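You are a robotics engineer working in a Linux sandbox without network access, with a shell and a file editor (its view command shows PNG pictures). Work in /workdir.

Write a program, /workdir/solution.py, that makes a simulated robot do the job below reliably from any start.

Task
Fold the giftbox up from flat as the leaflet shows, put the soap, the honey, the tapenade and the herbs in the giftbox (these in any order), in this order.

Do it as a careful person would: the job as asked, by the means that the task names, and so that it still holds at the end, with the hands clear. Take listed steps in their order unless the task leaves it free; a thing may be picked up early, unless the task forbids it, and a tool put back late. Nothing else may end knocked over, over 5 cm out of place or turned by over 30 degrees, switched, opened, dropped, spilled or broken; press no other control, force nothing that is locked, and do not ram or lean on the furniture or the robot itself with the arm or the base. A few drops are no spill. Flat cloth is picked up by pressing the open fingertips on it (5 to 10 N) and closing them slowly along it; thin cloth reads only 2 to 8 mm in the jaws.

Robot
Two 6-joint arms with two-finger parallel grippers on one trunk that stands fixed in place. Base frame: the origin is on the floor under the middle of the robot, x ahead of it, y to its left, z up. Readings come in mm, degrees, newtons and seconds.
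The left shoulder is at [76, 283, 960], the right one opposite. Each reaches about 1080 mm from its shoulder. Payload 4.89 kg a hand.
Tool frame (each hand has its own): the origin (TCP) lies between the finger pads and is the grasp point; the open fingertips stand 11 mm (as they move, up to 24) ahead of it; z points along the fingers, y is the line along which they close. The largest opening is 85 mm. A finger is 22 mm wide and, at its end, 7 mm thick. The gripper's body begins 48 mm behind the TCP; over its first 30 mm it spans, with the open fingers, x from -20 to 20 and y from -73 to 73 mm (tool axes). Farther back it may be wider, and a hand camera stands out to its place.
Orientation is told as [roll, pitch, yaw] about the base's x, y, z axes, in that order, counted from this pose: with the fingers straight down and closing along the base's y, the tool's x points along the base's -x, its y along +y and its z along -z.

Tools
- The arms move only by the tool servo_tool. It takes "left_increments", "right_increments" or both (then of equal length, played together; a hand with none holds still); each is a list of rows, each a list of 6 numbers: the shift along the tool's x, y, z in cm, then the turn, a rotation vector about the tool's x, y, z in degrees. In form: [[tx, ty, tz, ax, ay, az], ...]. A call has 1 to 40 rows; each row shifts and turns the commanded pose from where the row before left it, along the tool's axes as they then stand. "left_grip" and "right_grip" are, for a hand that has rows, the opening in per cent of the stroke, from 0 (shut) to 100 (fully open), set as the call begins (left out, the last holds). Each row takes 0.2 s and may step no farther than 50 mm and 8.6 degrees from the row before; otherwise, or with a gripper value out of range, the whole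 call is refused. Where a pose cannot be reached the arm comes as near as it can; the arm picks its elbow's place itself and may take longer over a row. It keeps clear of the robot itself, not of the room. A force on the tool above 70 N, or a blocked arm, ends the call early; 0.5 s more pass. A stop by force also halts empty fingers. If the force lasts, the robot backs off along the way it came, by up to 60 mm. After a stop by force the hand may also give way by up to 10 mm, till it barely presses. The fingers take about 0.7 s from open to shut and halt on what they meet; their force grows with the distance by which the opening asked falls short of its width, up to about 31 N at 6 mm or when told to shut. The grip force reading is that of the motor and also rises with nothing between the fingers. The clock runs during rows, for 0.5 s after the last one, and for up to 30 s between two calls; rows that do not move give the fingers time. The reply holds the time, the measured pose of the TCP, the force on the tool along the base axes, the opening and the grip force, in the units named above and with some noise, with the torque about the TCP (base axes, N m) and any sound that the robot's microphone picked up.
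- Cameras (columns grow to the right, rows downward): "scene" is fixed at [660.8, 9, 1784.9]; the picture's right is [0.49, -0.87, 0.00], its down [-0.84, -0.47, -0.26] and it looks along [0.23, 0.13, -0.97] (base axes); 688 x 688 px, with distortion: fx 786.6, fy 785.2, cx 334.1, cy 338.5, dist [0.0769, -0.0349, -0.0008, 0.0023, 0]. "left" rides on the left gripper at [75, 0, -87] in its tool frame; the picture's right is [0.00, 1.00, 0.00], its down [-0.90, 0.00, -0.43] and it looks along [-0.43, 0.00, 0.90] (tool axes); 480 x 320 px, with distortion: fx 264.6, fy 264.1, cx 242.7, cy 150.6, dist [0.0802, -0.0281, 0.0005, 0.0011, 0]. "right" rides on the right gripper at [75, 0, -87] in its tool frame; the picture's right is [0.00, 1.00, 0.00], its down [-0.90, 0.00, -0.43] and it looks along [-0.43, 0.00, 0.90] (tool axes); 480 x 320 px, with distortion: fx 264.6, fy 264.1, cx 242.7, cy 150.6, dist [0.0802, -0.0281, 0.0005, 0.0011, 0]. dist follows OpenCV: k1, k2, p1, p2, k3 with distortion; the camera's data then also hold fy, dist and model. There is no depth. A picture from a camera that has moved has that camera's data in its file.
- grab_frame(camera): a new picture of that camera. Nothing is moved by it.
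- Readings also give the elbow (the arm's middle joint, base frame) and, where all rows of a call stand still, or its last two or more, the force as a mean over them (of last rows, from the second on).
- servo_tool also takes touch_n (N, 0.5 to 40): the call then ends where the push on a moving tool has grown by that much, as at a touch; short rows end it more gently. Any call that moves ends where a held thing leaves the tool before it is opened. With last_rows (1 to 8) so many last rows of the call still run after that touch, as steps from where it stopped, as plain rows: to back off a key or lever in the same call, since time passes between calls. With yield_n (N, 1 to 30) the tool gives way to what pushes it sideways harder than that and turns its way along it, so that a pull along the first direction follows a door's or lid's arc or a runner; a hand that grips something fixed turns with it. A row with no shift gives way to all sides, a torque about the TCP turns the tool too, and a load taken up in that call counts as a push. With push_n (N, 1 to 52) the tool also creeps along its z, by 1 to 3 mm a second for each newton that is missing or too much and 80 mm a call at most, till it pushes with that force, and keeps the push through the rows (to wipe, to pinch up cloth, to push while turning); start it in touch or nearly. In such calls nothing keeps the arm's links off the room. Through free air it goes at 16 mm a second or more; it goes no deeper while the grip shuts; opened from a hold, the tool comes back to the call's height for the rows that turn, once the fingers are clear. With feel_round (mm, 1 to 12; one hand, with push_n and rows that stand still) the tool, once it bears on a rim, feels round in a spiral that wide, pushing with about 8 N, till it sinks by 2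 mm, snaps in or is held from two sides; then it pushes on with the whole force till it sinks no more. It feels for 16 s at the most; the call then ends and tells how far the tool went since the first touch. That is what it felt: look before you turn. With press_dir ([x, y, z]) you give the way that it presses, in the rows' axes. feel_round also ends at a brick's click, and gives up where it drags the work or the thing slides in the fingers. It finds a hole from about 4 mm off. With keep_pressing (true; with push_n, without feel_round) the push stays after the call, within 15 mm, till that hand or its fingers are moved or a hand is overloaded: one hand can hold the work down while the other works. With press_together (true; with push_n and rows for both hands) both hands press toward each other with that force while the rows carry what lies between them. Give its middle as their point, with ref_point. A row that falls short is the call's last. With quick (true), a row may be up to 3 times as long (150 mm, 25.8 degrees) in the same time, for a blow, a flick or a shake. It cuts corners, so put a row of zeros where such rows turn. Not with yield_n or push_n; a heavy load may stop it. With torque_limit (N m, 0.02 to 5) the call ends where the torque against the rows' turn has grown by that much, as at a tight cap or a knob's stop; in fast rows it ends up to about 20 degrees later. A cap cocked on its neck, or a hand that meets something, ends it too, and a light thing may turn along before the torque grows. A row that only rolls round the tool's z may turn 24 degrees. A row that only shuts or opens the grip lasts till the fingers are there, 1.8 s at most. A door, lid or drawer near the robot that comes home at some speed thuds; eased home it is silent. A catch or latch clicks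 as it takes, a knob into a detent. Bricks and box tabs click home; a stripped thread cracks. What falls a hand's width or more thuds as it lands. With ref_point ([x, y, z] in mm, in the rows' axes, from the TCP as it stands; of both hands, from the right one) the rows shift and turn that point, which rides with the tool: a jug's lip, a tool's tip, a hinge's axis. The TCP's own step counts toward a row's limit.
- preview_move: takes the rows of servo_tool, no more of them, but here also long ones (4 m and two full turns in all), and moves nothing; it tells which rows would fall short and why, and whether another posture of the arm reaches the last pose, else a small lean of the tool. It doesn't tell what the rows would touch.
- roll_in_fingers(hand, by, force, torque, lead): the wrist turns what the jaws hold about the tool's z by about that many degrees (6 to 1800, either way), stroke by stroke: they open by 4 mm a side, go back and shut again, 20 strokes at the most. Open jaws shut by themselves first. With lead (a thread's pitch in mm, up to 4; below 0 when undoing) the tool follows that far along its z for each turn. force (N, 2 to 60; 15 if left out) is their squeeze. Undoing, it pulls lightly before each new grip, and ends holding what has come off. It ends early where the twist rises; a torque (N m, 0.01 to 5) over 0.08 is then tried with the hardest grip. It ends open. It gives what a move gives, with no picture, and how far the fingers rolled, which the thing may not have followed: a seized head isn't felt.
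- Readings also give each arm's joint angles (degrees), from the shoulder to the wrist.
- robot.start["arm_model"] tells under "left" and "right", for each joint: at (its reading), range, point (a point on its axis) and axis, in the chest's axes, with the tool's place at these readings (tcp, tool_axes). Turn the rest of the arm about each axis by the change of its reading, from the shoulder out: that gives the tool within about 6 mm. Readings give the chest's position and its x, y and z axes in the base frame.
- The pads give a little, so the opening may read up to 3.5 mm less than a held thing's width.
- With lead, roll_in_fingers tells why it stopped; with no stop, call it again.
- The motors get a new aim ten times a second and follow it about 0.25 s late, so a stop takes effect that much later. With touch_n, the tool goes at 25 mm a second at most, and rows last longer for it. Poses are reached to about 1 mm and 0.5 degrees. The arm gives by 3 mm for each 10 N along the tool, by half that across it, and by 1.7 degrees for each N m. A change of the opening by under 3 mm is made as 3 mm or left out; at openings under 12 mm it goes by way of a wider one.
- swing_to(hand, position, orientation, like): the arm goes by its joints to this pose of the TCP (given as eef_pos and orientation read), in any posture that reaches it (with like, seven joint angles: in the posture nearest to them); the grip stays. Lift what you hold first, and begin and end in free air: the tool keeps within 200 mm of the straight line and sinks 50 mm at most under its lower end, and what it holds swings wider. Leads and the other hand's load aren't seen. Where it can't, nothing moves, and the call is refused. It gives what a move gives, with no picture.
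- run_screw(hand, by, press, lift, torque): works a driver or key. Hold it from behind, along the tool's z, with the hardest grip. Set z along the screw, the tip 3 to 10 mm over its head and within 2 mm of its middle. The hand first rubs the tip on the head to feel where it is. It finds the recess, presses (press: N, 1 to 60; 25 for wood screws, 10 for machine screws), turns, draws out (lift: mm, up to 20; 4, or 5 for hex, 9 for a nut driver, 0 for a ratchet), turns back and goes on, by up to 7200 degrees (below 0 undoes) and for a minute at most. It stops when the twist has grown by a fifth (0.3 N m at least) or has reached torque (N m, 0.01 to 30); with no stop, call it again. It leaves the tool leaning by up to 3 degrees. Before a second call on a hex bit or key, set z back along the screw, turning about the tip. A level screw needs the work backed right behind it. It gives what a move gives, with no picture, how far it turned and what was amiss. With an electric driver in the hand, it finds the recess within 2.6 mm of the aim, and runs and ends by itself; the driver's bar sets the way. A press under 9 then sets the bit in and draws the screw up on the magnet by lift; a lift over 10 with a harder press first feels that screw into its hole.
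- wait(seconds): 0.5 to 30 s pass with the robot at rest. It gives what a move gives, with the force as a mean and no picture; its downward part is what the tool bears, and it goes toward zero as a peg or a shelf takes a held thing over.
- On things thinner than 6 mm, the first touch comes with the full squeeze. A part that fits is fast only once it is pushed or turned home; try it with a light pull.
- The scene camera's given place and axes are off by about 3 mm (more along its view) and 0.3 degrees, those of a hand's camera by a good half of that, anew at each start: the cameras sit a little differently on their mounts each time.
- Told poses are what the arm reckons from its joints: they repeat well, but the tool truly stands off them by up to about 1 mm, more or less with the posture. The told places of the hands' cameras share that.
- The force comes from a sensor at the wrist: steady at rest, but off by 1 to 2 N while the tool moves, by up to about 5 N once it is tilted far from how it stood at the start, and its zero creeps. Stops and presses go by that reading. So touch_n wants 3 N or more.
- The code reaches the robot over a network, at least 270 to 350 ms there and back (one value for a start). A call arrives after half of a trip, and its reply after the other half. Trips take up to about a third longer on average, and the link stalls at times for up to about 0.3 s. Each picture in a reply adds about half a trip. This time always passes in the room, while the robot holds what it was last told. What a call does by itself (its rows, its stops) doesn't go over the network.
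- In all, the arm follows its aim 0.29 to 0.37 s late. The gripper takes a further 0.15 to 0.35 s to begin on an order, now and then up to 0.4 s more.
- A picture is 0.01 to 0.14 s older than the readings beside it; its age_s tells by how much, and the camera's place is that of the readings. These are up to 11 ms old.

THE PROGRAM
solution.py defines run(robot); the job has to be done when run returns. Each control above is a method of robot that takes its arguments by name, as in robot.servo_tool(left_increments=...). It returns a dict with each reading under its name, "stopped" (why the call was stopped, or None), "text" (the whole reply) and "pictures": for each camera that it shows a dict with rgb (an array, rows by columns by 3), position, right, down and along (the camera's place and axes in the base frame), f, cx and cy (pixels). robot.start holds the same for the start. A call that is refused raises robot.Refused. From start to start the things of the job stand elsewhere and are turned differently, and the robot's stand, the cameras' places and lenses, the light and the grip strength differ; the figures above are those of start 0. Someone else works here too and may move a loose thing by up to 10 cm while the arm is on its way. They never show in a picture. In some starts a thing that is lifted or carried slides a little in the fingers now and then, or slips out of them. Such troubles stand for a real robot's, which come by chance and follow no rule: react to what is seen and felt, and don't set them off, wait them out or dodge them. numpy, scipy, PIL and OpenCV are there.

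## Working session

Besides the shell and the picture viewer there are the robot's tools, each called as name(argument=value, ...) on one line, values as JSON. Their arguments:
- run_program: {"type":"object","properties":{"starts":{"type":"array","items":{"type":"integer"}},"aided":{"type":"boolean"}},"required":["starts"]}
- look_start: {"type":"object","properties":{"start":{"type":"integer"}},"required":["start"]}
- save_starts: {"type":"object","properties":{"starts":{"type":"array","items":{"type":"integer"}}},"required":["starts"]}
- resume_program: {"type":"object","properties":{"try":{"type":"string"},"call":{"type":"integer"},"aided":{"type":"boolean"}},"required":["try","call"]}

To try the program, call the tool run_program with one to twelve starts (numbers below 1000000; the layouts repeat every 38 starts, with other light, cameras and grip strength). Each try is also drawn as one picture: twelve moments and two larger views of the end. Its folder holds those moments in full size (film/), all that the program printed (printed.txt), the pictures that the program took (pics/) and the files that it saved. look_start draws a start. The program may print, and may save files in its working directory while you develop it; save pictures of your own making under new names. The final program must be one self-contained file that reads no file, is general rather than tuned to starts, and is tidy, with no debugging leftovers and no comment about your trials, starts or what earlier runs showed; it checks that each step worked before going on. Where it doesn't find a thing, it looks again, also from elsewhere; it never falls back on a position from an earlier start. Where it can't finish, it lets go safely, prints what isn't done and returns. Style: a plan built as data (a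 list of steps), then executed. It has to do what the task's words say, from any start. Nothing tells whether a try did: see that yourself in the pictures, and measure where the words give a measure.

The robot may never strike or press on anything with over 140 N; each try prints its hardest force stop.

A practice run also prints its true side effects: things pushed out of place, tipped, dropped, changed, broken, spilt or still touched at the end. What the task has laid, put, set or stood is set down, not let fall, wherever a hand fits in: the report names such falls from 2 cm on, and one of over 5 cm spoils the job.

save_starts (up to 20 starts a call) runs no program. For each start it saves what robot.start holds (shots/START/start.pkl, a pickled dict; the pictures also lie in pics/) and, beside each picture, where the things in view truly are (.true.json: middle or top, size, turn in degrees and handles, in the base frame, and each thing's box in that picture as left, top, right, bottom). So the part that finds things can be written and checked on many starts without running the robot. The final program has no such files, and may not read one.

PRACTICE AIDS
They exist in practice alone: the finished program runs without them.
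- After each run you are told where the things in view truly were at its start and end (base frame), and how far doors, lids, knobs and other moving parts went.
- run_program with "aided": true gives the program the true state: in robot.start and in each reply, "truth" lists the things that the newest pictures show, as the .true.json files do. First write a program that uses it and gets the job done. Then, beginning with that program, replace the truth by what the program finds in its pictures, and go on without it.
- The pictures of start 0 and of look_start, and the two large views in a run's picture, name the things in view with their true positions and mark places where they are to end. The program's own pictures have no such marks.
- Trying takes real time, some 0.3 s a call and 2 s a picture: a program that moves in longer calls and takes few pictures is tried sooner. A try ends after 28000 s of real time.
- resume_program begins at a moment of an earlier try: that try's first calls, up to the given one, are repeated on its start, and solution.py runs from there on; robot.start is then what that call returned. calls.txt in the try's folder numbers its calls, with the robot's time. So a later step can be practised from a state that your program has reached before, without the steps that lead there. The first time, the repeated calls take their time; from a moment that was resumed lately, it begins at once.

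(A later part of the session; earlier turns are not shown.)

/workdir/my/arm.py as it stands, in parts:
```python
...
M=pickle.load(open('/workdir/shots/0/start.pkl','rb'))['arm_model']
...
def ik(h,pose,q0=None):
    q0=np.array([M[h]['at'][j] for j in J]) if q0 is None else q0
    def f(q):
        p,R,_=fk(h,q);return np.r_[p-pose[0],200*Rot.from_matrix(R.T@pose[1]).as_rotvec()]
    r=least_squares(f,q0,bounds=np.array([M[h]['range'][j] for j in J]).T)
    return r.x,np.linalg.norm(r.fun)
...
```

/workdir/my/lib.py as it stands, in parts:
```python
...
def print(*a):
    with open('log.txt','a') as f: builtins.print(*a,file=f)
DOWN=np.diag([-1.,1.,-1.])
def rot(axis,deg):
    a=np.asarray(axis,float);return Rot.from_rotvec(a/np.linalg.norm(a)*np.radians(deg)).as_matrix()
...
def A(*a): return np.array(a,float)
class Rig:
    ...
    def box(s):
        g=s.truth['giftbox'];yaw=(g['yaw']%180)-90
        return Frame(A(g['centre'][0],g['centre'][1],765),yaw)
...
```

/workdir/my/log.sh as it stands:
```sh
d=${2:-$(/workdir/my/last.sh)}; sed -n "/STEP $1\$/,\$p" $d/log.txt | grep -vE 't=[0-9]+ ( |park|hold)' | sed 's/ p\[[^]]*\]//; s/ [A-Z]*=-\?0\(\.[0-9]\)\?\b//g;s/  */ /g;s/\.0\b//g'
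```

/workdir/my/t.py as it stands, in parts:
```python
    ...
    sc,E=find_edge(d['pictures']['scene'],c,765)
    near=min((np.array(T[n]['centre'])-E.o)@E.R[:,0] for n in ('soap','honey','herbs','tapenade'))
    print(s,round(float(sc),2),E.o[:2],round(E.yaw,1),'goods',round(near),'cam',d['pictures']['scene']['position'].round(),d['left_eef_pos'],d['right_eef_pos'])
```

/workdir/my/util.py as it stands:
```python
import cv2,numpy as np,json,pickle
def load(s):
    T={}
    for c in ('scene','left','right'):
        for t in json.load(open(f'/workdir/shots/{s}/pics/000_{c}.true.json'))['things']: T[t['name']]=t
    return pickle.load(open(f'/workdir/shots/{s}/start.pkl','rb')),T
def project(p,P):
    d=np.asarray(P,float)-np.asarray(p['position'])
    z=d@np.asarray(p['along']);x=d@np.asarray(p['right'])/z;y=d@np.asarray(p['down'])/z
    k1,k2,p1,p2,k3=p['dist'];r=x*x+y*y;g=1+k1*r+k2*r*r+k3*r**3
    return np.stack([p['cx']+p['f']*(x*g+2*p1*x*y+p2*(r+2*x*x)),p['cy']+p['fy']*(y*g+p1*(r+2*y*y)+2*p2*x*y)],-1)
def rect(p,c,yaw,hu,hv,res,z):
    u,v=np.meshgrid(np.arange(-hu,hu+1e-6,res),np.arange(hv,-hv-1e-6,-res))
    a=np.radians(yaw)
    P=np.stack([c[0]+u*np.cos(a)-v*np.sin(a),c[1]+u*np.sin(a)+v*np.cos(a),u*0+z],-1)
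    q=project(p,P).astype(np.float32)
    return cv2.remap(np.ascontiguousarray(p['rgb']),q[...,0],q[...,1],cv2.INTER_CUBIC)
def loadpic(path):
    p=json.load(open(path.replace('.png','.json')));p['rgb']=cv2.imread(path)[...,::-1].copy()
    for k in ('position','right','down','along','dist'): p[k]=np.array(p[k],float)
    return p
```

```bash
cd /workdir/my && cat > /tmp/r.py <<'E'
import sys;sys.path.insert(0,'/workdir/my')
from arm import *
import builtins;print=builtins.print
import util
print(M['left']['range'])
for x in (850,900,950,1000,1050,1100):
    row=[]
    for y in (-300,-150,0,100):
        for t in range(0,80,5):
            q,e=ik('right',(A(x,y,860),rot(Y,-t)@DOWN))
            if e<.5: break
        row.append((y,t,int(q[1]),int(q[2])))
    print(x,row)
for s in range(0,38):
    st,T=util.load(s)
    print(s,' '.join('%s%s'%(n[:2],T[n]['centre'][:2]) for n in ('giftbox','soap','honey','tapenade','herbs') if n in T).replace(', ',','),T['giftbox']['yaw'],T['soap']['yaw'])
E
python3 /tmp/r.py
```

```text
[[-170.0, 170.0], [-95.0, 112.0], [0.0, 0.0], [2.0, 164.0], [-66.0, 273.0], [-170.0, 170.0], [-175.0, 175.0]]
850 [(-300, 0, 48, 61), (-150, 0, 54, 50), (0, 0, 67, 25), (100, 10, 74, 13)]
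900 [(-300, 0, 56, 46), (-150, 0, 64, 32), (0, 10, 70, 21), (100, 25, 74, 20)]
950 [(-300, 0, 68, 22), (-150, 5, 74, 13), (0, 20, 76, 13), (100, 40, 81, 14)]
1000 [(-300, 10, 72, 18), (-150, 20, 72, 23), (0, 35, 81, 12), (100, 75, 97, 2)]
1050 [(-300, 20, 81, 3), (-150, 30, 82, 7), (0, 75, 97, 2), (100, 75, 96, 2)]
1100 [(-300, 40, 79, 18), (-150, 55, 92, 2), (0, 75, 96, 2), (100, 75, 95, 2)]
0 gi[806.0,87.0] so[1000.0,225.0] ho[997.0,335.0] ta[986.0,-142.0] he[988.0,-32.0] -96.0 -74.0
1 gi[786.0,229.0] so[993.0,262.0] ho[996.0,372.0] ta[986.0,-92.0] he[988.0,18.0] 122.0 -77.0
2 gi[730.0,195.0] so[948.0,257.0] ho[940.0,367.0] ta[936.0,-92.0] he[938.0,18.0] -118.0 -71.0
3 gi[812.0,113.0] so[995.0,256.0] ho[996.0,366.0] ta[986.0,-92.0] he[988.0,18.0] -90.0 -75.0
4 gi[783.0,53.0] so[993.0,158.0] ho[995.0,268.0] ta[982.0,-191.0] he[995.0,-82.0] -81.0 -76.0
5 gi[722.0,27.0] so[892.0,220.0] ho[907.0,329.0] ta[934.0,-143.0] he[942.0,-33.0] 103.0 -83.0
6 gi[817.0,31.0] so[999.0,174.0] ho[995.0,284.0] ta[986.0,-192.0] he[988.0,-82.0] -80.0 -73.0
7 gi[787.0,31.0] so[993.0,208.0] ho[995.0,318.0] ta[972.0,-140.0] he[967.0,-30.0] 79.0 -76.0
8 gi[778.0,27.0] so[993.0,158.0] ho[995.0,268.0] ta[946.0,-188.0] he[969.0,-80.0] 113.0 -76.0
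9 gi[794.0,12.0] so[989.0,161.0] ho[984.0,271.0] ta[991.0,-190.0] he[985.0,-81.0] -121.0 -72.0
10 gi[819.0,107.0] so[996.0,164.0] ho[995.0,274.0] ta[986.0,-192.0] he[988.0,-82.0] -105.0 -74.0
11 gi[697.0,65.0] so[921.0,167.0] ho[919.0,277.0] ta[918.0,-192.0] he[932.0,-83.0] -105.0 -74.0
12 gi[780.0,24.0] so[993.0,158.0] ho[995.0,268.0] ta[979.0,-192.0] he[994.0,-83.0] -113.0 -76.0
13 gi[778.0,1.0] so[995.0,160.0] ho[997.0,270.0] ta[1031.0,-247.0] he[921.0,-238.0] -74.0 -76.0
14 gi[796.0,95.0] so[993.0,158.0] ho[995.0,268.0] ta[986.0,-192.0] he[988.0,-82.0] -98.0 -76.0
15 gi[706.0,57.0] so[938.0,168.0] ho[937.0,278.0] ta[936.0,-192.0] he[938.0,-82.0] 68.0 -74.0
16 gi[761.0,229.0] so[984.0,270.0] ho[984.0,380.0] ta[986.0,-92.0] he[988.0,18.0] 97.0 -75.0
17 gi[777.0,144.0] so[976.0,262.0] ho[987.0,371.0] ta[986.0,-92.0] he[988.0,18.0] 94.0 -81.0
18 gi[759.0,13.0] so[903.0,224.0] ho[903.0,334.0] ta[936.0,-142.0] he[938.0,-32.0] 81.0 -75.0
19 gi[731.0,15.0] so[915.0,248.0] ho[911.0,138.0] ta[936.0,-142.0] he[938.0,-32.0] -98.0 103.0
20 gi[796.0,147.0] so[993.0,208.0] ho[995.0,318.0] ta[961.0,-81.0] he[991.0,25.0] 74.0 -76.0
21 gi[756.0,144.0] so[937.0,261.0] ho[934.0,371.0] ta[936.0,-92.0] he[938.0,18.0] -104.0 -73.0
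22 gi[743.0,169.0] so[928.0,208.0] ho[919.0,318.0] ta[903.0,-149.0] he[902.0,-39.0] -83.0 -70.0
23 gi[714.0,5.0] so[941.0,160.0] ho[934.0,270.0] ta[936.0,-192.0] he[938.0,-82.0] -110.0 -72.0
24 gi[752.0,115.0] so[935.0,192.0] ho[944.0,82.0] ta[927.0,-192.0] he[917.0,-82.0] 104.0 110.0
25 gi[794.0,63.0] so[988.0,169.0] ho[965.0,277.0] ta[979.0,-192.0] he[972.0,-82.0] -74.0 -63.0
26 gi[773.0,34.0] so[993.0,158.0] ho[995.0,268.0] ta[986.0,-192.0] he[988.0,-82.0] 59.0 -76.0
27 gi[761.0,79.0] so[931.0,169.0] ho[917.0,278.0] ta[936.0,-192.0] he[938.0,-82.0] 95.0 -68.0
28 gi[813.0,90.0] so[990.0,146.0] ho[992.0,256.0] ta[986.0,-192.0] he[988.0,-82.0] -107.0 -76.0
29 gi[804.0,48.0] so[992.0,170.0] ho[997.0,280.0] ta[986.0,-192.0] he[988.0,-82.0] 103.0 -78.0
30 gi[774.0,-14.0] so[943.0,158.0] ho[945.0,268.0] ta[936.0,-192.0] he[938.0,-82.0] -101.0 -76.0
31 gi[813.0,-43.0] so[996.0,160.0] ho[984.0,269.0] ta[986.0,-192.0] he[988.0,-82.0] 84.0 -69.0
32 gi[720.0,76.0] so[949.0,207.0] ho[945.0,317.0] ta[950.0,-173.0] he[933.0,-64.0] -95.0 -73.0
33 gi[816.0,176.0] so[993.0,208.0] ho[986.0,318.0] ta[907.0,-197.0] he[1017.0,-208.0] -83.0 -71.0
34 gi[753.0,46.0] so[945.0,157.0] ho[949.0,267.0] ta[951.0,-189.0] he[972.0,-81.0] -109.0 -77.0
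35 gi[780.0,220.0] so[960.0,258.0] ho[943.0,366.0] ta[979.0,-92.0] he[983.0,18.0] -101.0 -66.0
36 gi[755.0,-12.0] so[943.0,158.0] ho[945.0,268.0] ta[936.0,-192.0] he[938.0,-82.0] -90.0 -76.0
37 gi[775.0,44.0] so[993.0,162.0] ho[1001.0,271.0] ta[971.0,-192.0] he[984.0,-83.0] -101.0 -79.0
```

```bash
cd /workdir/my && cat > /tmp/c.py <<'E'
import sys;sys.path.insert(0,'/workdir/my')
from util import *
np.set_printoptions(precision=2,suppress=True,linewidth=200)
ims=[]
def feats(rgb):
    f=np.log(cv2.GaussianBlur(rgb.astype(np.float32),(0,0),.7)+10)
    return f[...,0]-f[...,1],f[...,1]-f[...,2]
L=[load(s)[0]['pictures'][c]['rgb'] for s,c in ((3,'right'),(7,'right'),(16,'left'),(29,'right'))]+[cv2.imread('/workdir/runs/013_start0/pics/%s.png'%n)[...,::-1] for n in ('082_left','021_right')]
for rgb in L:
    a,b=feats(rgb)
    v=lambda x,lo,hi:cv2.applyColorMap(np.uint8(np.clip((x-lo)/(hi-lo),0,1)*255),cv2.COLORMAP_TURBO)
    ims.append(cv2.resize(np.hstack([rgb[...,::-1],v(a,-.2,.8),v(b,-.2,1.8)]),None,fx=.75,fy=.75))
cv2.imwrite('/tmp/m.png',np.vstack(ims))
S={}
for s in range(40):
    st,T=load(s);g=T['giftbox']
    for c in ('scene','left','right'):
        p=st['pictures'][c];im=rect(p,g['centre'],g['yaw'],220,140,2,766).astype(float)
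        u,v=np.meshgrid(np.arange(-220,221,2),np.arange(140,-141,-2))
        ok=im.sum(2)>150;f=np.log(im+10);F=np.stack([f[...,0]-f[...,1],f[...,1]-f[...,2],im[...,0]],-1)
        i=ok&(abs(u)<130)&(abs(v)<85);o=ok&((abs(u)>195)|(abs(v)>112))
        if i.sum()>1500 and o.sum()>800: S.setdefault(c=='scene',[]).append(np.r_[np.median(F[i],0),np.median(F[o],0),np.median(F[i],0)[:2]-np.median(F[o],0)[:2]])
for k,v in S.items(): print(k,len(v));print(np.percentile(v,[0,10,50,90,100],axis=0))
E
python3 /tmp/c.py
```

```text
True 40
[[  0.12   0.79 182.     0.33   0.21 163.    -0.25   0.54]
 [  0.15   0.85 199.1    0.35   0.25 173.5   -0.24   0.57]
 [  0.18   0.96 226.     0.39   0.33 206.    -0.21   0.65]
 [  0.23   1.11 239.3    0.44   0.42 222.1   -0.18   0.71]
 [  0.28   1.16 251.     0.49   0.47 229.    -0.17   0.73]]
False 78
[[  0.06   0.55 178.     0.26   0.18 146.    -0.3    0.28]
 [  0.11   0.72 213.1    0.3    0.23 192.7   -0.24   0.42]
 [  0.15   0.86 231.5    0.36   0.32 214.    -0.21   0.56]
 [  0.21   1.04 254.     0.42   0.41 239.    -0.18   0.67]
 [  0.25   1.15 255.     0.5    0.46 247.    -0.08   0.72]]
```

View /tmp/m.png

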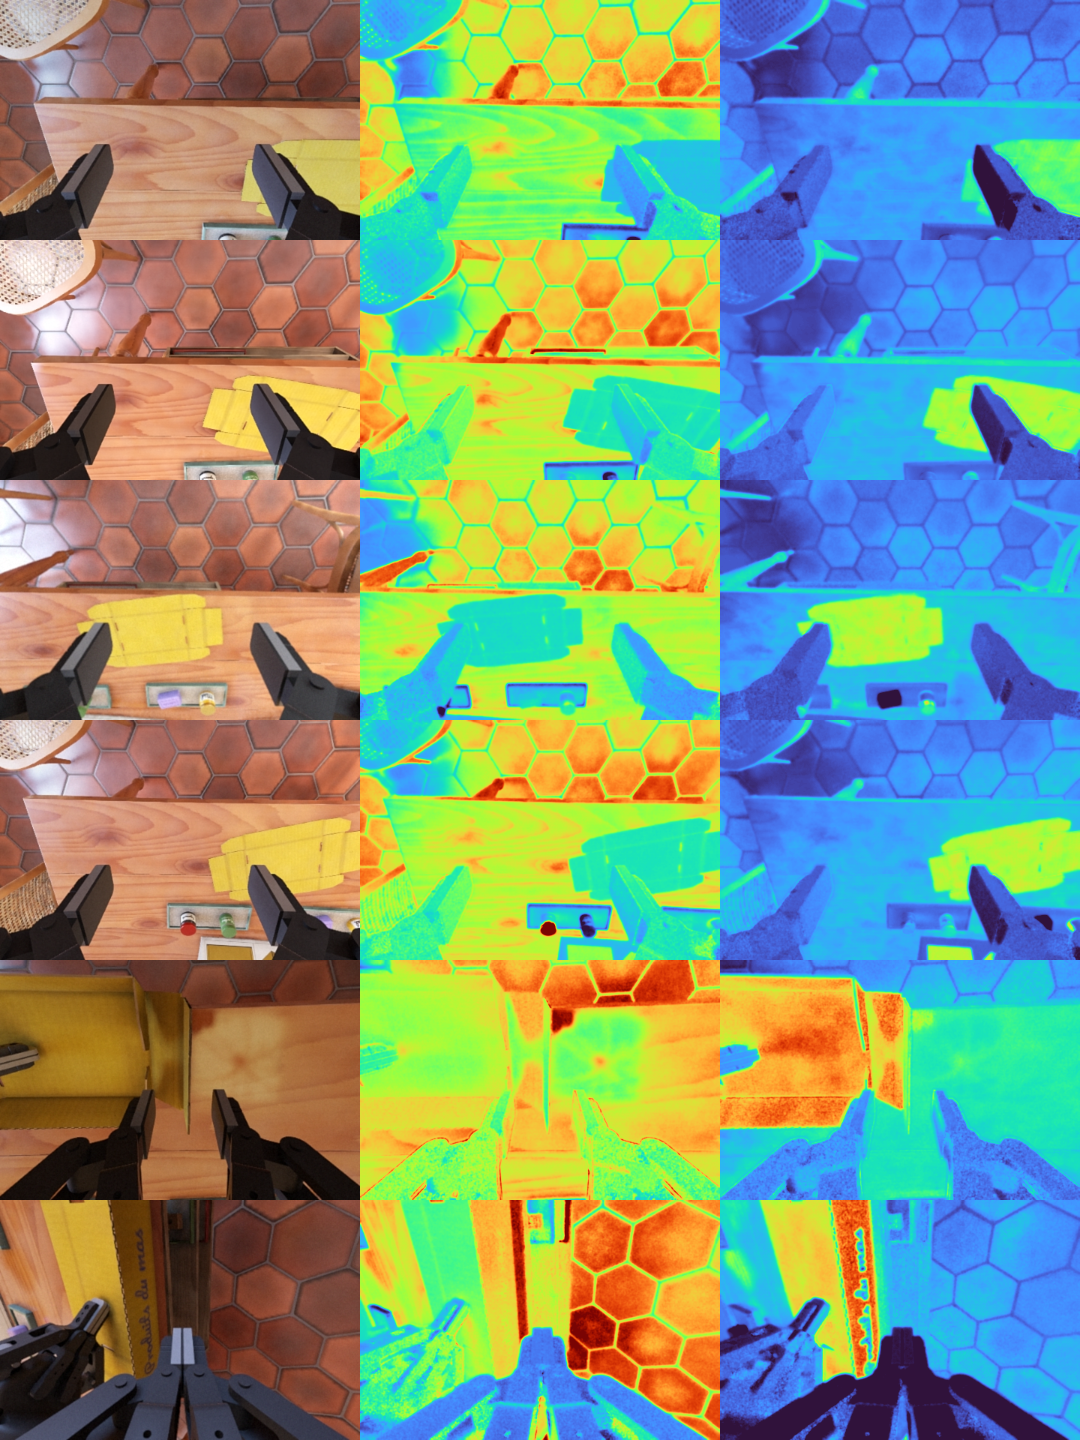

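```bash
cd /workdir/my && cat > /tmp/c.py <<'E'
import sys;sys.path.insert(0,'/workdir/my')
from util import *
ims=[]
for s in range(38):
    st,T=load(s);g=T['giftbox']
    c=min(('left','right'),key=lambda c:st['pictures'][c]['position'][0]+.5*abs(st['pictures'][c]['position'][1]-50))
    p=st['pictures'][c];im=rect(p,(620,50),-90,380,85,2,765)[...,::-1].copy()
    cv2.putText(im,'%d x%d z%d'%(s,p['position'][0],p['position'][2]),(3,14),0,.45,(255,255,255),1);ims.append(im)
ims+=[ims[0]*0]*2
cv2.imwrite('/tmp/m.png',np.vstack([np.hstack(ims[i:i+4]) for i in range(0,40,4)]))
print(list(T))
E
python3 /tmp/c.py
```

```text
['giftbox', 'soap', 'giftbox inside', 'honey', 'tapenade', 'herbs', 'giftbox left front ear', 'giftbox left inner wall', 'giftbox right front ear', 'giftbox right inner wall', 'giftbox left wall top', 'giftbox left outer wall', 'giftbox right wall top', 'giftbox right outer wall', 'giftbox front wall', 'giftbox right back ear']
```

View /tmp/m.png

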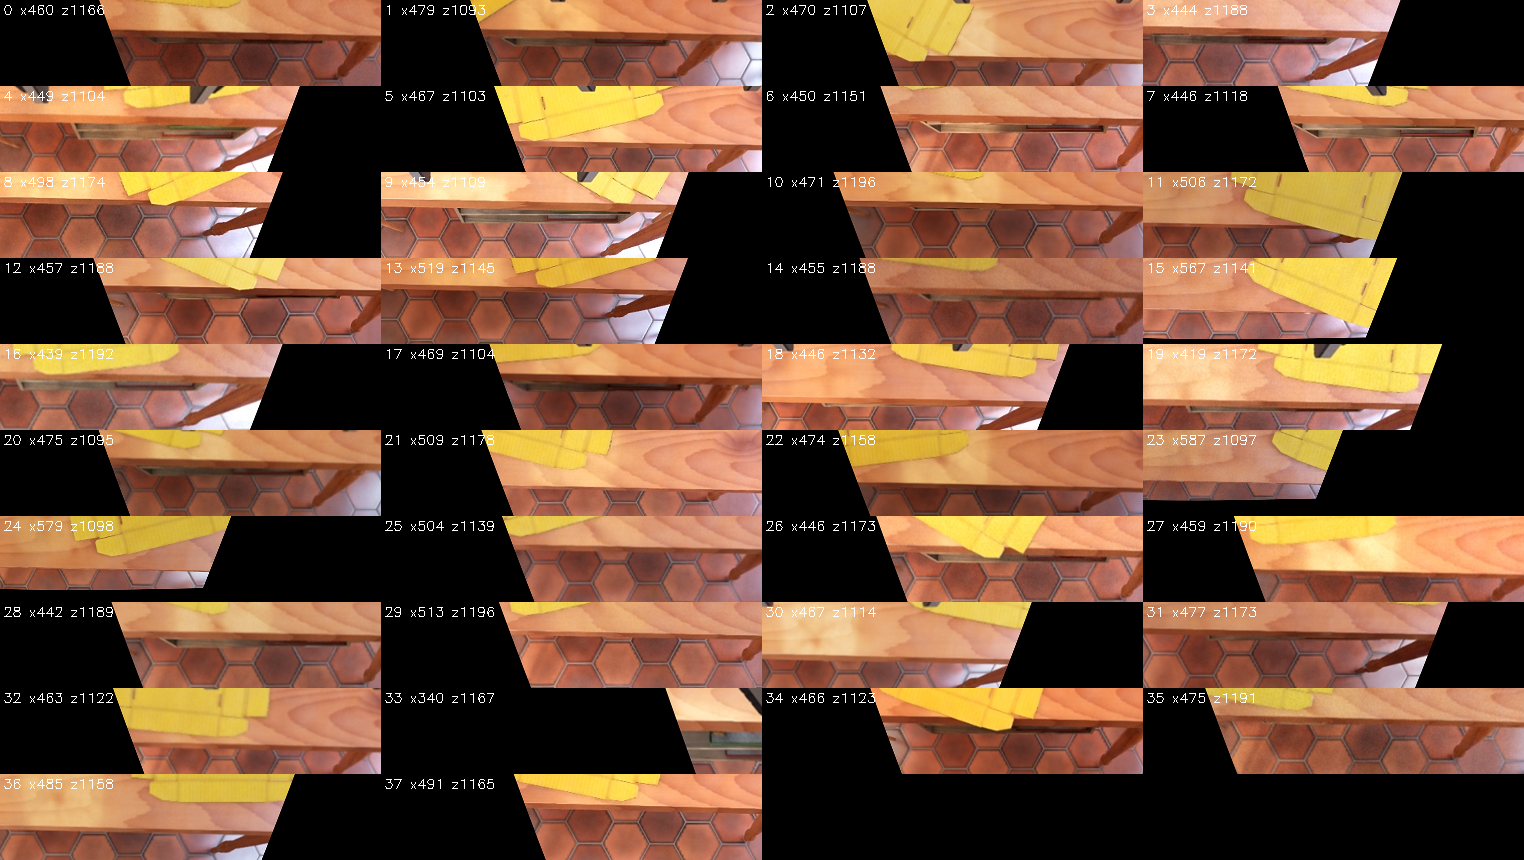

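```bash
mkdir -p /workdir/src && cd /workdir/src && cat > a_base.py <<'E'
"""Fold the giftbox up from flat, then put the soap, the honey, the tapenade and the herbs in it.

Lengths are in mm and angles in degrees. In the box's own frame, x runs across the box away from
the robot, y along it to the left, and z up from the table. The blank is folded at the table's
front edge, where a finger can get under the panels that overhang it.
"""
from contextlib import contextmanager
from dataclasses import dataclass

import cv2
import numpy as np
from scipy.optimize import least_squares
from scipy.spatial.transform import Rotation

LEFT, RIGHT = 1, -1
FAR, NEAR = 1, -1
HAND = {LEFT: "left", RIGHT: "right"}
X, Y, Z = np.eye(3)
UPRIGHT = np.eye(3)
FINGERS_DOWN = np.diag([-1.0, 1.0, -1.0])
SHUT_TIP = 23.8                      # the shut fingertips stand this far ahead of the TCP
WIDE_OPEN = 85.0
HAND_CAMERA = np.array([75.0, 0.0, -87.0])


class Trouble(Exception):
    """A step did not go as planned."""


# ---------------------------------------------------------------- geometry

def vec(*values):
    return np.array(values, float)


def cos(angle):
    return np.cos(np.radians(angle))


def sin(angle):
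    return np.sin(np.radians(angle))


def rot(axis, angle):
    return Rotation.from_rotvec(axis * np.radians(angle)).as_matrix()


def tip_at(opening):
    """The middle between the fingertips, in the tool's frame."""
    return vec(0, 0, np.interp(opening, [20, 40, 60, 85], [SHUT_TIP, 22.4, 18.8, 11.9]))


class Frame:
    """A place on the table and a turn about the vertical."""

    def __init__(self, origin, yaw):
        self.origin, self.yaw, self.axes = vec(*origin), yaw, rot(Z, yaw)

    def point(self, local):
        return self.origin + np.asarray(local, float) @ self.axes.T

    def local(self, point):
        return (point - self.origin) @ self.axes

    def pose(self, local, lean=UPRIGHT, tip=(0, 0, SHUT_TIP)):
        """The TCP pose that brings the tool's point `tip` to `local`, with the hand so leant."""
        axes = self.axes @ lean @ FINGERS_DOWN
        return self.point(local) - axes @ vec(*tip), axes

    def toward(self, other, share):
        return Frame(self.origin + share * (other.origin - self.origin),
                     self.yaw + share * (other.yaw - self.yaw))

    def grid(self, xs, ys):
        x, y = np.meshgrid(xs, ys)
        return self.point(np.stack([x, y, np.zeros_like(x)], -1))


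# ---------------------------------------------------------------- the arms

class Arms:
    """Moves one hand at a time through absolute poses, and keeps the latest readings."""

    def __init__(self, robot):
        self.robot = robot
        self.readings = dict(robot.start)
        self.aim = {side: self.pose(side) for side in HAND}

    def pose(self, side):
        turn = Rotation.from_euler("xyz", self.readings[HAND[side] + "_orientation"], degrees=True)
        return vec(*self.readings[HAND[side] + "_eef_pos"]), turn.as_matrix() @ FINGERS_DOWN

    def force(self, side):
        return vec(*self.readings[HAND[side] + "_force"])

    def opening(self, side):
        return self.readings[HAND[side] + "_grip_width"]

    def look(self, camera):
        return Picture(self.robot.grab_frame(camera=camera)["pictures"][camera])

    def move(self, side, poses, grip=None, step=45.0, rest=0, touch=None):
        """Go through the poses. Tells how it ended: "there", "touch" or "slip"."""
        path = [self.aim[side]]
        for place, axes in poses:
            start, start_axes = path[-1]
            turn = Rotation.from_matrix(start_axes.T @ axes).as_rotvec()
            rows = max(np.linalg.norm(place - start) / step, np.degrees(np.linalg.norm(turn)) / 8, 1)
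            for share in np.linspace(0, 1, int(np.ceil(rows)) + 1)[1:]:
                path.append((start + share * (place - start),
                             start_axes @ Rotation.from_rotvec(share * turn).as_matrix()))
        path += path[-1:] * rest
        for first in range(0, len(path) - 1, 40):
            end = self._play(side, path[first:first + 41], grip, touch)
            if end != "there":
                return end
        return "there"

    def shift(self, side, by, **how):
        place, axes = self.aim[side]
        return self.move(side, [(place + by, axes)], **how)

    def grip(self, side, opening):
        return self.move(side, [self.aim[side]], grip=opening, rest=5)

    def _play(self, side, path, grip, touch):
        rows = [[*(axes.T @ (to - at) / 10).tolist(),
                 *Rotation.from_matrix(axes.T @ to_axes).as_rotvec(degrees=True).tolist()]
                for (at, axes), (to, to_axes) in zip(path, path[1:])]
        order = {HAND[side] + "_increments": rows}
        if grip is not None:
            order[HAND[side] + "_grip"] = float(np.clip(100 * grip / WIDE_OPEN, 0, 100))
        if touch:
            order["touch_n"] = touch
        reply = self.robot.servo_tool(**order)
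        self.readings.update(reply)
        stop, place = reply["stopped"], self.pose(side)[0]
        if stop and "row's line" in stop:
            self.aim[side] = nearest_on(path, place)
            return "touch"
        if stop:
            self.aim = {each: self.pose(each) for each in HAND}
            if "left the tool" in stop:
                return "slip"
            raise Trouble(stop)
        self.aim[side] = path[-1]
        if np.linalg.norm(place - path[-1][0]) > 5 + 0.7 * np.linalg.norm(self.force(side)):
            self.aim[side] = self.pose(side)
            raise Trouble(f"the {HAND[side]} hand fell short of its aim")
        return "there"


def nearest_on(path, place):
    """The pose on a path that lies nearest to a place."""
    poses = []
    for (start, _), (end, axes) in zip(path, path[1:]):
        way = end - start
        poses.append((start + way * np.clip((place - start) @ way / max(way @ way, 1e-9), 0, 1), axes))
    return min(poses, key=lambda pose: np.linalg.norm(pose[0] - place))


def view_pose(frame, distance, tilt):
    """The pose from which a hand's camera sees the frame's origin clear of the fingers."""
    sight = vec(-sin(13), 0, cos(13))
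    return frame.pose((0, 0, 0), rot(Y, -tilt), HAND_CAMERA + distance * sight)


# ---------------------------------------------------------------- pictures

class Picture:
    """A camera's picture with its geometry."""

    def __init__(self, data):
        self.rgb = cv2.GaussianBlur(np.asarray(data["rgb"], np.float32), (0, 0), 0.6)
        self.log = np.log(self.rgb + 10)
        self.yellow = self.log[..., 1] - self.log[..., 2]
        self.eye = vec(*data["position"])
        self.axes = np.array([data["right"], data["down"], data["along"]], float)
        self.focal = vec(data["f"], data.get("fy", data["f"]))
        self.centre = vec(data["cx"], data["cy"])
        self.dist = vec(*data.get("dist", [0] * 5))

    def project(self, points):
        seen = (points - self.eye) @ self.axes.T
        depth = np.maximum(seen[..., 2], 1.0)
        x, y = seen[..., 0] / depth, seen[..., 1] / depth
        k1, k2, p1, p2, k3 = self.dist
        r = np.minimum(x * x + y * y, 2.0)
        gain = 1 + r * (k1 + r * (k2 + r * k3))
        bent = np.stack([x * gain + 2 * p1 * x * y + p2 * (r + 2 * x * x),
                         y * gain + 2 * p2 * x * y + p1 * (r + 2 * y * y)], -1)
        return self.centre + self.focal * np.clip(bent, -5, 5)

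    def cast(self, points, height):
        """Where the lines of sight through the points meet a level plane."""
        return self.eye + (points - self.eye) * (height - self.eye[2]) / (points[..., 2:] - self.eye[2])


def sample(image, pixels):
    """The image's values at a table of pixels; NaN outside it."""
    pixels = pixels.astype(np.float32)
    return cv2.remap(image, pixels[..., 0], pixels[..., 1], cv2.INTER_LINEAR,
                     borderMode=cv2.BORDER_CONSTANT, borderValue=(np.nan,) * 4)


def find_table_edge(picture, near, reach, step):
    """The straight step from the dark floor to the light table top, as a frame on it, or None."""
    light = picture.log @ np.float32([1, 1, -1])
    xs, ys = np.arange(-reach, reach, step), np.arange(-330, 331, 6.0)
    best, edge = 0.08, None
    for turn in np.arange(-4, 4.01, 0.1) * step:
        frame = Frame(near.origin, near.yaw + turn)
        top = sample(light, picture.project(frame.grid(xs, ys)))
        rise = np.minimum(top[:, 6:-2] - top[:, 2:-6], top[:, 8:] - top[:, :-8])
        score = np.nansum(0.4 * np.tanh(rise / 0.4), 0) / np.maximum(np.isfinite(rise).sum(0), 50)
        if score.max() > best:
            best, edge = score.max(), Frame(frame.point((xs[score.argmax() + 4], 0, 0)), frame.yaw)
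    return edge


E
cat > b_box.py <<'E'
# ---------------------------------------------------------------- the giftbox and how it is seen

CARD = 1.6                           # thickness
HALF_WIDTH, HALF_LENGTH = 61.0, 90.8  # from the middle of the base to its creases
EAR_CREASE = 88.5
WALL_HEIGHT = 44.0
WALL_TOP = 4.8
CREASES = ([("wall", face) for face in (NEAR, FAR)]
           + [("ear", face, end) for face in (NEAR, FAR) for end in HAND]
           + [(part, end) for end in HAND for part in ("outer", "top", "inner")])


def outline_of(*corners):
    """Points every few mm along a polygon."""
    corners = np.array(corners, float)
    return np.vstack([np.linspace(a, b, max(int(np.linalg.norm(b - a) / 4), 1), endpoint=False)
                      for a, b in zip(corners, np.roll(corners, -1, 0))])


def strip(half_width, start, end):
    return outline_of((-half_width, start), (half_width, start), (half_width, end), (-half_width, end))


BASE_PANEL = strip(HALF_WIDTH, -HALF_LENGTH, HALF_LENGTH)
WALL_PANEL = strip(EAR_CREASE, 0, WALL_HEIGHT)
EAR_PANEL = outline_of((0, 2), (0, 42.5), (32.5, 40.5), (57.8, 26.5), (57.8, 6), (53.5, 2))
END_PANELS = (("outer", WALL_HEIGHT, strip(62, 0, WALL_HEIGHT)),
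              ("top", WALL_TOP, strip(60, 0, WALL_TOP)),
              ("inner", WALL_HEIGHT, outline_of((-59, 0), (59, 0), (56, 44), (-56, 44))))


def frame_of(box):
    """A box is a dict of its place ("x", "y", "z", "yaw") and of the angles of its CREASES."""
    return Frame((box["x"], box["y"], box["z"]), box["yaw"])


def placed(box, frame):
    return {**box, **dict(zip("xyz", frame.origin)), "yaw": frame.yaw}


def wall_axes(box, face):
    """Up a long wall, and square to it into the box."""
    angle = box["wall", face]
    return vec(face * cos(angle), 0, sin(angle)), vec(-face * sin(angle), 0, cos(angle))


def card_faces(box, eye):
    """The outlines of those faces of the box's panels that are turned to the eye."""
    middle = Z * CARD / 2
    panels = [(middle, X, Y, BASE_PANEL)]
    for face in (NEAR, FAR):
        up, inward = wall_axes(box, face)
        crease = middle + face * HALF_WIDTH * X
        panels.append((crease, Y, up, WALL_PANEL))
        for end in HAND:
            angle = box["ear", face, end]
            panels.append((crease + end * EAR_CREASE * Y, cos(angle) * end * Y + sin(angle) * inward,
                           up, EAR_PANEL))
    for end in HAND:
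        crease, angle = middle + end * HALF_LENGTH * Y, 0
        for part, length, shape in END_PANELS:
            angle += box[part, end]
            along = vec(0, end * cos(angle), sin(angle))
            panels.append((crease, X, along, shape))
            crease = crease + length * along
    frame, faces = frame_of(box), []
    for origin, u, v, shape in panels:
        normal = np.cross(u, v)
        skin = origin + normal * np.sign(normal @ (frame.local(eye) - origin)) * CARD / 2
        faces.append(frame.point(skin + shape[:, :1] * u + shape[:, 1:] * v))
    return faces


def filled(size, polygons):
    mask = np.zeros(size, np.float32)
    for polygon in polygons:
        cv2.fillPoly(mask, [np.round(polygon * 8).astype(np.int32)], 1.0, shift=3)
    return mask


def silhouette(picture, box):
    """Which outline points lie on the box's silhouette, with their pixels and outward normals."""
    polygons = [picture.project(face) for face in card_faces(box, picture.eye)]
    normals = []
    for polygon in polygons:
        normal = (np.roll(polygon, -1, 0) - np.roll(polygon, 1, 0))[:, ::-1] * (1, -1)
        normal *= np.sign(np.sum(normal * (polygon - polygon.mean(0))))
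        normals.append(normal / (np.linalg.norm(normal, axis=1, keepdims=True) + 1e-9))
    pixels, normals = np.vstack(polygons), np.vstack(normals)
    cover = across(filled(picture.yellow.shape, polygons), pixels, normals, vec(-3, 2, 5))
    index = np.flatnonzero((cover[:, 0] > 0.9) & (cover[:, 1] < 0.3) & (cover[:, 2] < 0.1))
    return index, pixels[index], normals[index]


def across(image, pixels, normals, offsets):
    return sample(image, pixels[:, None] + offsets[:, None] * normals[:, None])


def edge_evidence(pictures, box):
    """For each point of the silhouette, from 0 to 1: whether yellow card ends there."""
    evidence = []
    for picture in pictures:
        _, pixels, normals = silhouette(picture, box)
        inside, outside = across(picture.yellow, pixels, normals, vec(-3, 3)).T
        evidence.append(np.clip(np.nan_to_num(inside - outside) / 0.3, 0, 1))
    return np.concatenate(evidence)


def search_box(picture, box, radius, turns, heights, cell):
    """The place near the given one at which the box's silhouette covers the yellow best."""
    half = int(235 / cell)
    steps = np.arange(-half - int(radius / cell), half + int(radius / cell) + 1) * cell
    yellow = np.clip(picture.yellow - np.percentile(picture.yellow, 45), 0, 0.7).astype(np.float32)
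    best, found = -np.inf, box
    for height in heights:
        centre = picture.cast(frame_of(box).origin, height)
        top = np.nan_to_num(sample(yellow, picture.project(Frame(centre, 0).grid(steps, steps))))
        for turn in turns:
            trial = placed(box, Frame(centre, box["yaw"] + turn))
            inside = filled((2 * half + 1,) * 2, [(picture.cast(face, height) - centre)[:, :2] / cell + half
                                                  for face in card_faces(trial, picture.eye)])
            band = np.ones((2 * round(18 / cell) + 1,) * 2, np.uint8)
            ring, rim = cv2.dilate(inside, band) - inside, inside - 0.7 * cv2.erode(inside, band)
            match = cv2.matchTemplate(top, rim / rim.sum() - ring / ring.sum(), cv2.TM_CCORR)
            _, score, _, (column, row) = cv2.minMaxLoc(match)
            if score > best:
                place = centre + vec(steps[column + half], steps[row + half], 0)
                best, found = score, placed(box, Frame(place, trial["yaw"]))
    return found


def fit_box(pictures, box, free):
    """Refine the box to the card's edges. `free` tells how far each value may be off."""
    names, spread = list(free), vec(*free.values())
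    start = values = vec(*(box[name] for name in names))

    def changed(values):
        return {**box, **dict(zip(names, values))}

    def misses(values, marks):
        parts = [(values - start) / spread]
        for picture, index, targets, normals in marks:
            pixels = picture.project(np.vstack(card_faces(changed(values), picture.eye))[index])
            parts.append(np.sum((pixels - targets) * normals, 1))
        return np.concatenate(parts)

    for reach in (9, 5, 3):
        offsets, marks = np.arange(-reach - 1.5, reach + 1.6, 0.25), []
        for picture in pictures:
            index, pixels, normals = silhouette(picture, changed(values))
            profile = across(picture.yellow, pixels, normals, offsets)
            drop = np.nan_to_num(profile[:, :-12] - profile[:, 12:])
            at = drop.argmax(1)
            clear = (drop.max(1) > 0.12) & (at > 0) & (at < drop.shape[1] - 1)
            targets = pixels + offsets[at + 6, None] * normals
            marks.append((picture, index[clear], targets[clear], normals[clear]))
        values = least_squares(misses, values, x_scale=spread, loss="cauchy", f_scale=reach / 3,
                               max_nfev=8, args=(marks,)).x
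    return changed(values)


def likeliest(pictures, box, changes):
    """The box with that one of the changes that the pictures bear out best."""
    return max(({**box, **change} for change in changes),
               key=lambda trial: np.sum(edge_evidence(pictures, trial) - 0.6))


E
cat > /tmp/t.py <<'E'
import sys,time;sys.path.insert(0,'/workdir/my')
import util
exec(open('/workdir/src/a_base.py').read()+open('/workdir/src/b_box.py').read())
np.set_printoptions(precision=1,suppress=True,linewidth=200)
def one(s):
    cv2.setNumThreads(1)
    st,T=util.load(s);g=T['giftbox'];p=Picture(st['pictures']['scene']);t=time.time()
    b=placed(dict.fromkeys(CREASES,0.),Frame((780,50,760),0))
    b=search_box(p,b,350,np.arange(-90,90,6),np.arange(680,841,40),6)
    b=search_box(p,b,20,np.arange(-6,7,2),b['z']+np.arange(-30,31,10),3)
    b=fit_box([p],b,dict(x=20,y=20,z=20,yaw=5))
    e=find_table_edge(p,Frame((b['x']-170,50,b['z']),0),150,2)
    return '%d %s %.1f q%.2f edge %s %.1f t%.1f'%(s,frame_of(b).origin-g['centre']+Z*.8,b['yaw']-(g['yaw']%180-90),edge_evidence([p],b).mean(),e and e.origin[0].round(),e.yaw if e else 0,time.time()-t)
from multiprocessing import Pool
import os;print(os.cpu_count())
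r=Pool(4).map(one,range(40))
for i in range(0,40,2): print(r[i],' | ',r[i+1])
E
python3 /tmp/t.py
```

```text
2
0 [-1.   1.3  5.6] -0.2 q1.00 edge 645.0 -1.4 t1.6  |  1 [1.7 4.6 2. ] 0.2 q1.00 edge 646.0 -1.0 t1.5
2 [-2.5  2.8  0.2] -0.2 q1.00 edge 592.0 -0.4 t1.6  |  3 [-0.9 -2.2  2.6] -0.2 q1.00 edge 643.0 -1.0 t1.7
4 [0.4 0.1 6.5] 0.3 q1.00 edge 645.0 -1.2 t1.7  |  5 [ 5.4  1.1 -2.6] -0.4 q1.00 edge 601.0 -1.4 t1.6
6 [0.7 2.3 0.8] -0.3 q1.00 edge 648.0 -1.6 t1.4  |  7 [4.3 0.1 7.3] 0.2 q1.00 edge 649.0 -1.2 t1.4
8 [-1.6 -0.6  1.7] -0.0 q1.00 edge 646.0 -0.4 t1.7  |  9 [ 0.7  4.2 -3. ] 0.2 q1.00 edge 647.0 -1.0 t1.7
10 [6.1 1.7 4.6] 0.5 q1.00 edge 653.0 -1.0 t1.7  |  11 [ 0.9 -1.4 10.2] 0.3 q1.00 edge 598.0 -1.6 t1.6
12 [-1.7  4.4  5.7] -0.1 q0.99 edge 644.0 -1.0 t1.6  |  13 [ 4.  -3.2  4.2] -0.0 q1.00 edge 652.0 -2.0 t1.6
14 [3.8 2.2 4.7] 0.4 q1.00 edge 646.0 -0.8 t1.6  |  15 [ 1.7 -3.4 -3. ] -0.0 q1.00 edge 598.0 -1.4 t1.5
16 [ 2.7 -0.2 -4.1] -0.0 q1.00 edge 648.0 -1.0 t1.6  |  17 [ 6.7 -1.7 -2.9] 0.3 q1.00 edge 652.0 -1.2 t1.5
18 [ 0.9 -1.2 -3.6] -0.7 q1.00 edge 598.0 -1.4 t1.5  |  19 [ 1.7 -4.1  3.1] -0.3 q1.00 edge 597.0 -1.4 t1.6
20 [ 2.7  3.5 -4.8] 0.3 q1.00 edge 649.0 -1.2 t1.6  |  21 [-0.8  0.7  3.9] -0.4 q1.00 edge 593.0 -1.4 t1.6
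22 [-2.5  3.1 -2.9] -0.2 q1.00 edge 593.0 -1.2 t1.6  |  23 [-5.9 -6.   1.6] 0.2 q1.00 edge 588.0 -1.2 t1.6
24 [-0.8  0.3  1.9] -0.5 q1.00 edge 595.0 -1.4 t1.6  |  25 [-0.8 -2.3  2.5] -0.3 q1.00 edge 645.0 -1.0 t1.6
26 [-1.6 -3.3 -0.5] -0.2 q1.00 edge 645.0 -1.4 t1.6  |  27 [0.4 0.2 2.7] 0.4 q1.00 edge 597.0 -1.0 t1.1
28 [ 1.1 -1.6 -0.1] -0.5 q1.00 edge 646.0 -1.4 t1.2  |  29 [ 1.  -1.4 -3.6] -0.0 q0.93 edge 635.0 -1.2 t1.3
30 [-0.3 -2.  -0.8] 0.1 q1.00 edge 596.0 -1.2 t1.0  |  31 [-3.2  3.7 -1.7] 0.5 q1.00 edge 642.0 -1.2 t1.2
32 [1.2 2.3 2.2] -0.4 q1.00 edge 595.0 -1.8 t1.2  |  33 [ 2.  -4.4 -1.7] 0.4 q1.00 edge 644.0 -1.2 t1.6
34 [ 3.6 -7.3  0.6] 0.1 q1.00 edge 651.0 -1.4 t1.6  |  35 [ 2.3  1.3 -5.5] -0.0 q1.00 edge 644.0 -1.4 t1.2
36 [ 1.2 -3.8  0.9] 0.1 q1.00 edge 598.0 -1.4 t1.0  |  37 [3.8 4.  2.2] -0.6 q1.00 edge 649.0 -1.2 t0.6
38 [ 0.5 -3.7  5.2] -0.0 q1.00 edge 647.0 -1.8 t0.7  |  39 [ 0.9 -0.9 -1.6] -0.1 q1.00 edge 645.0 -1.0 t1.0
```

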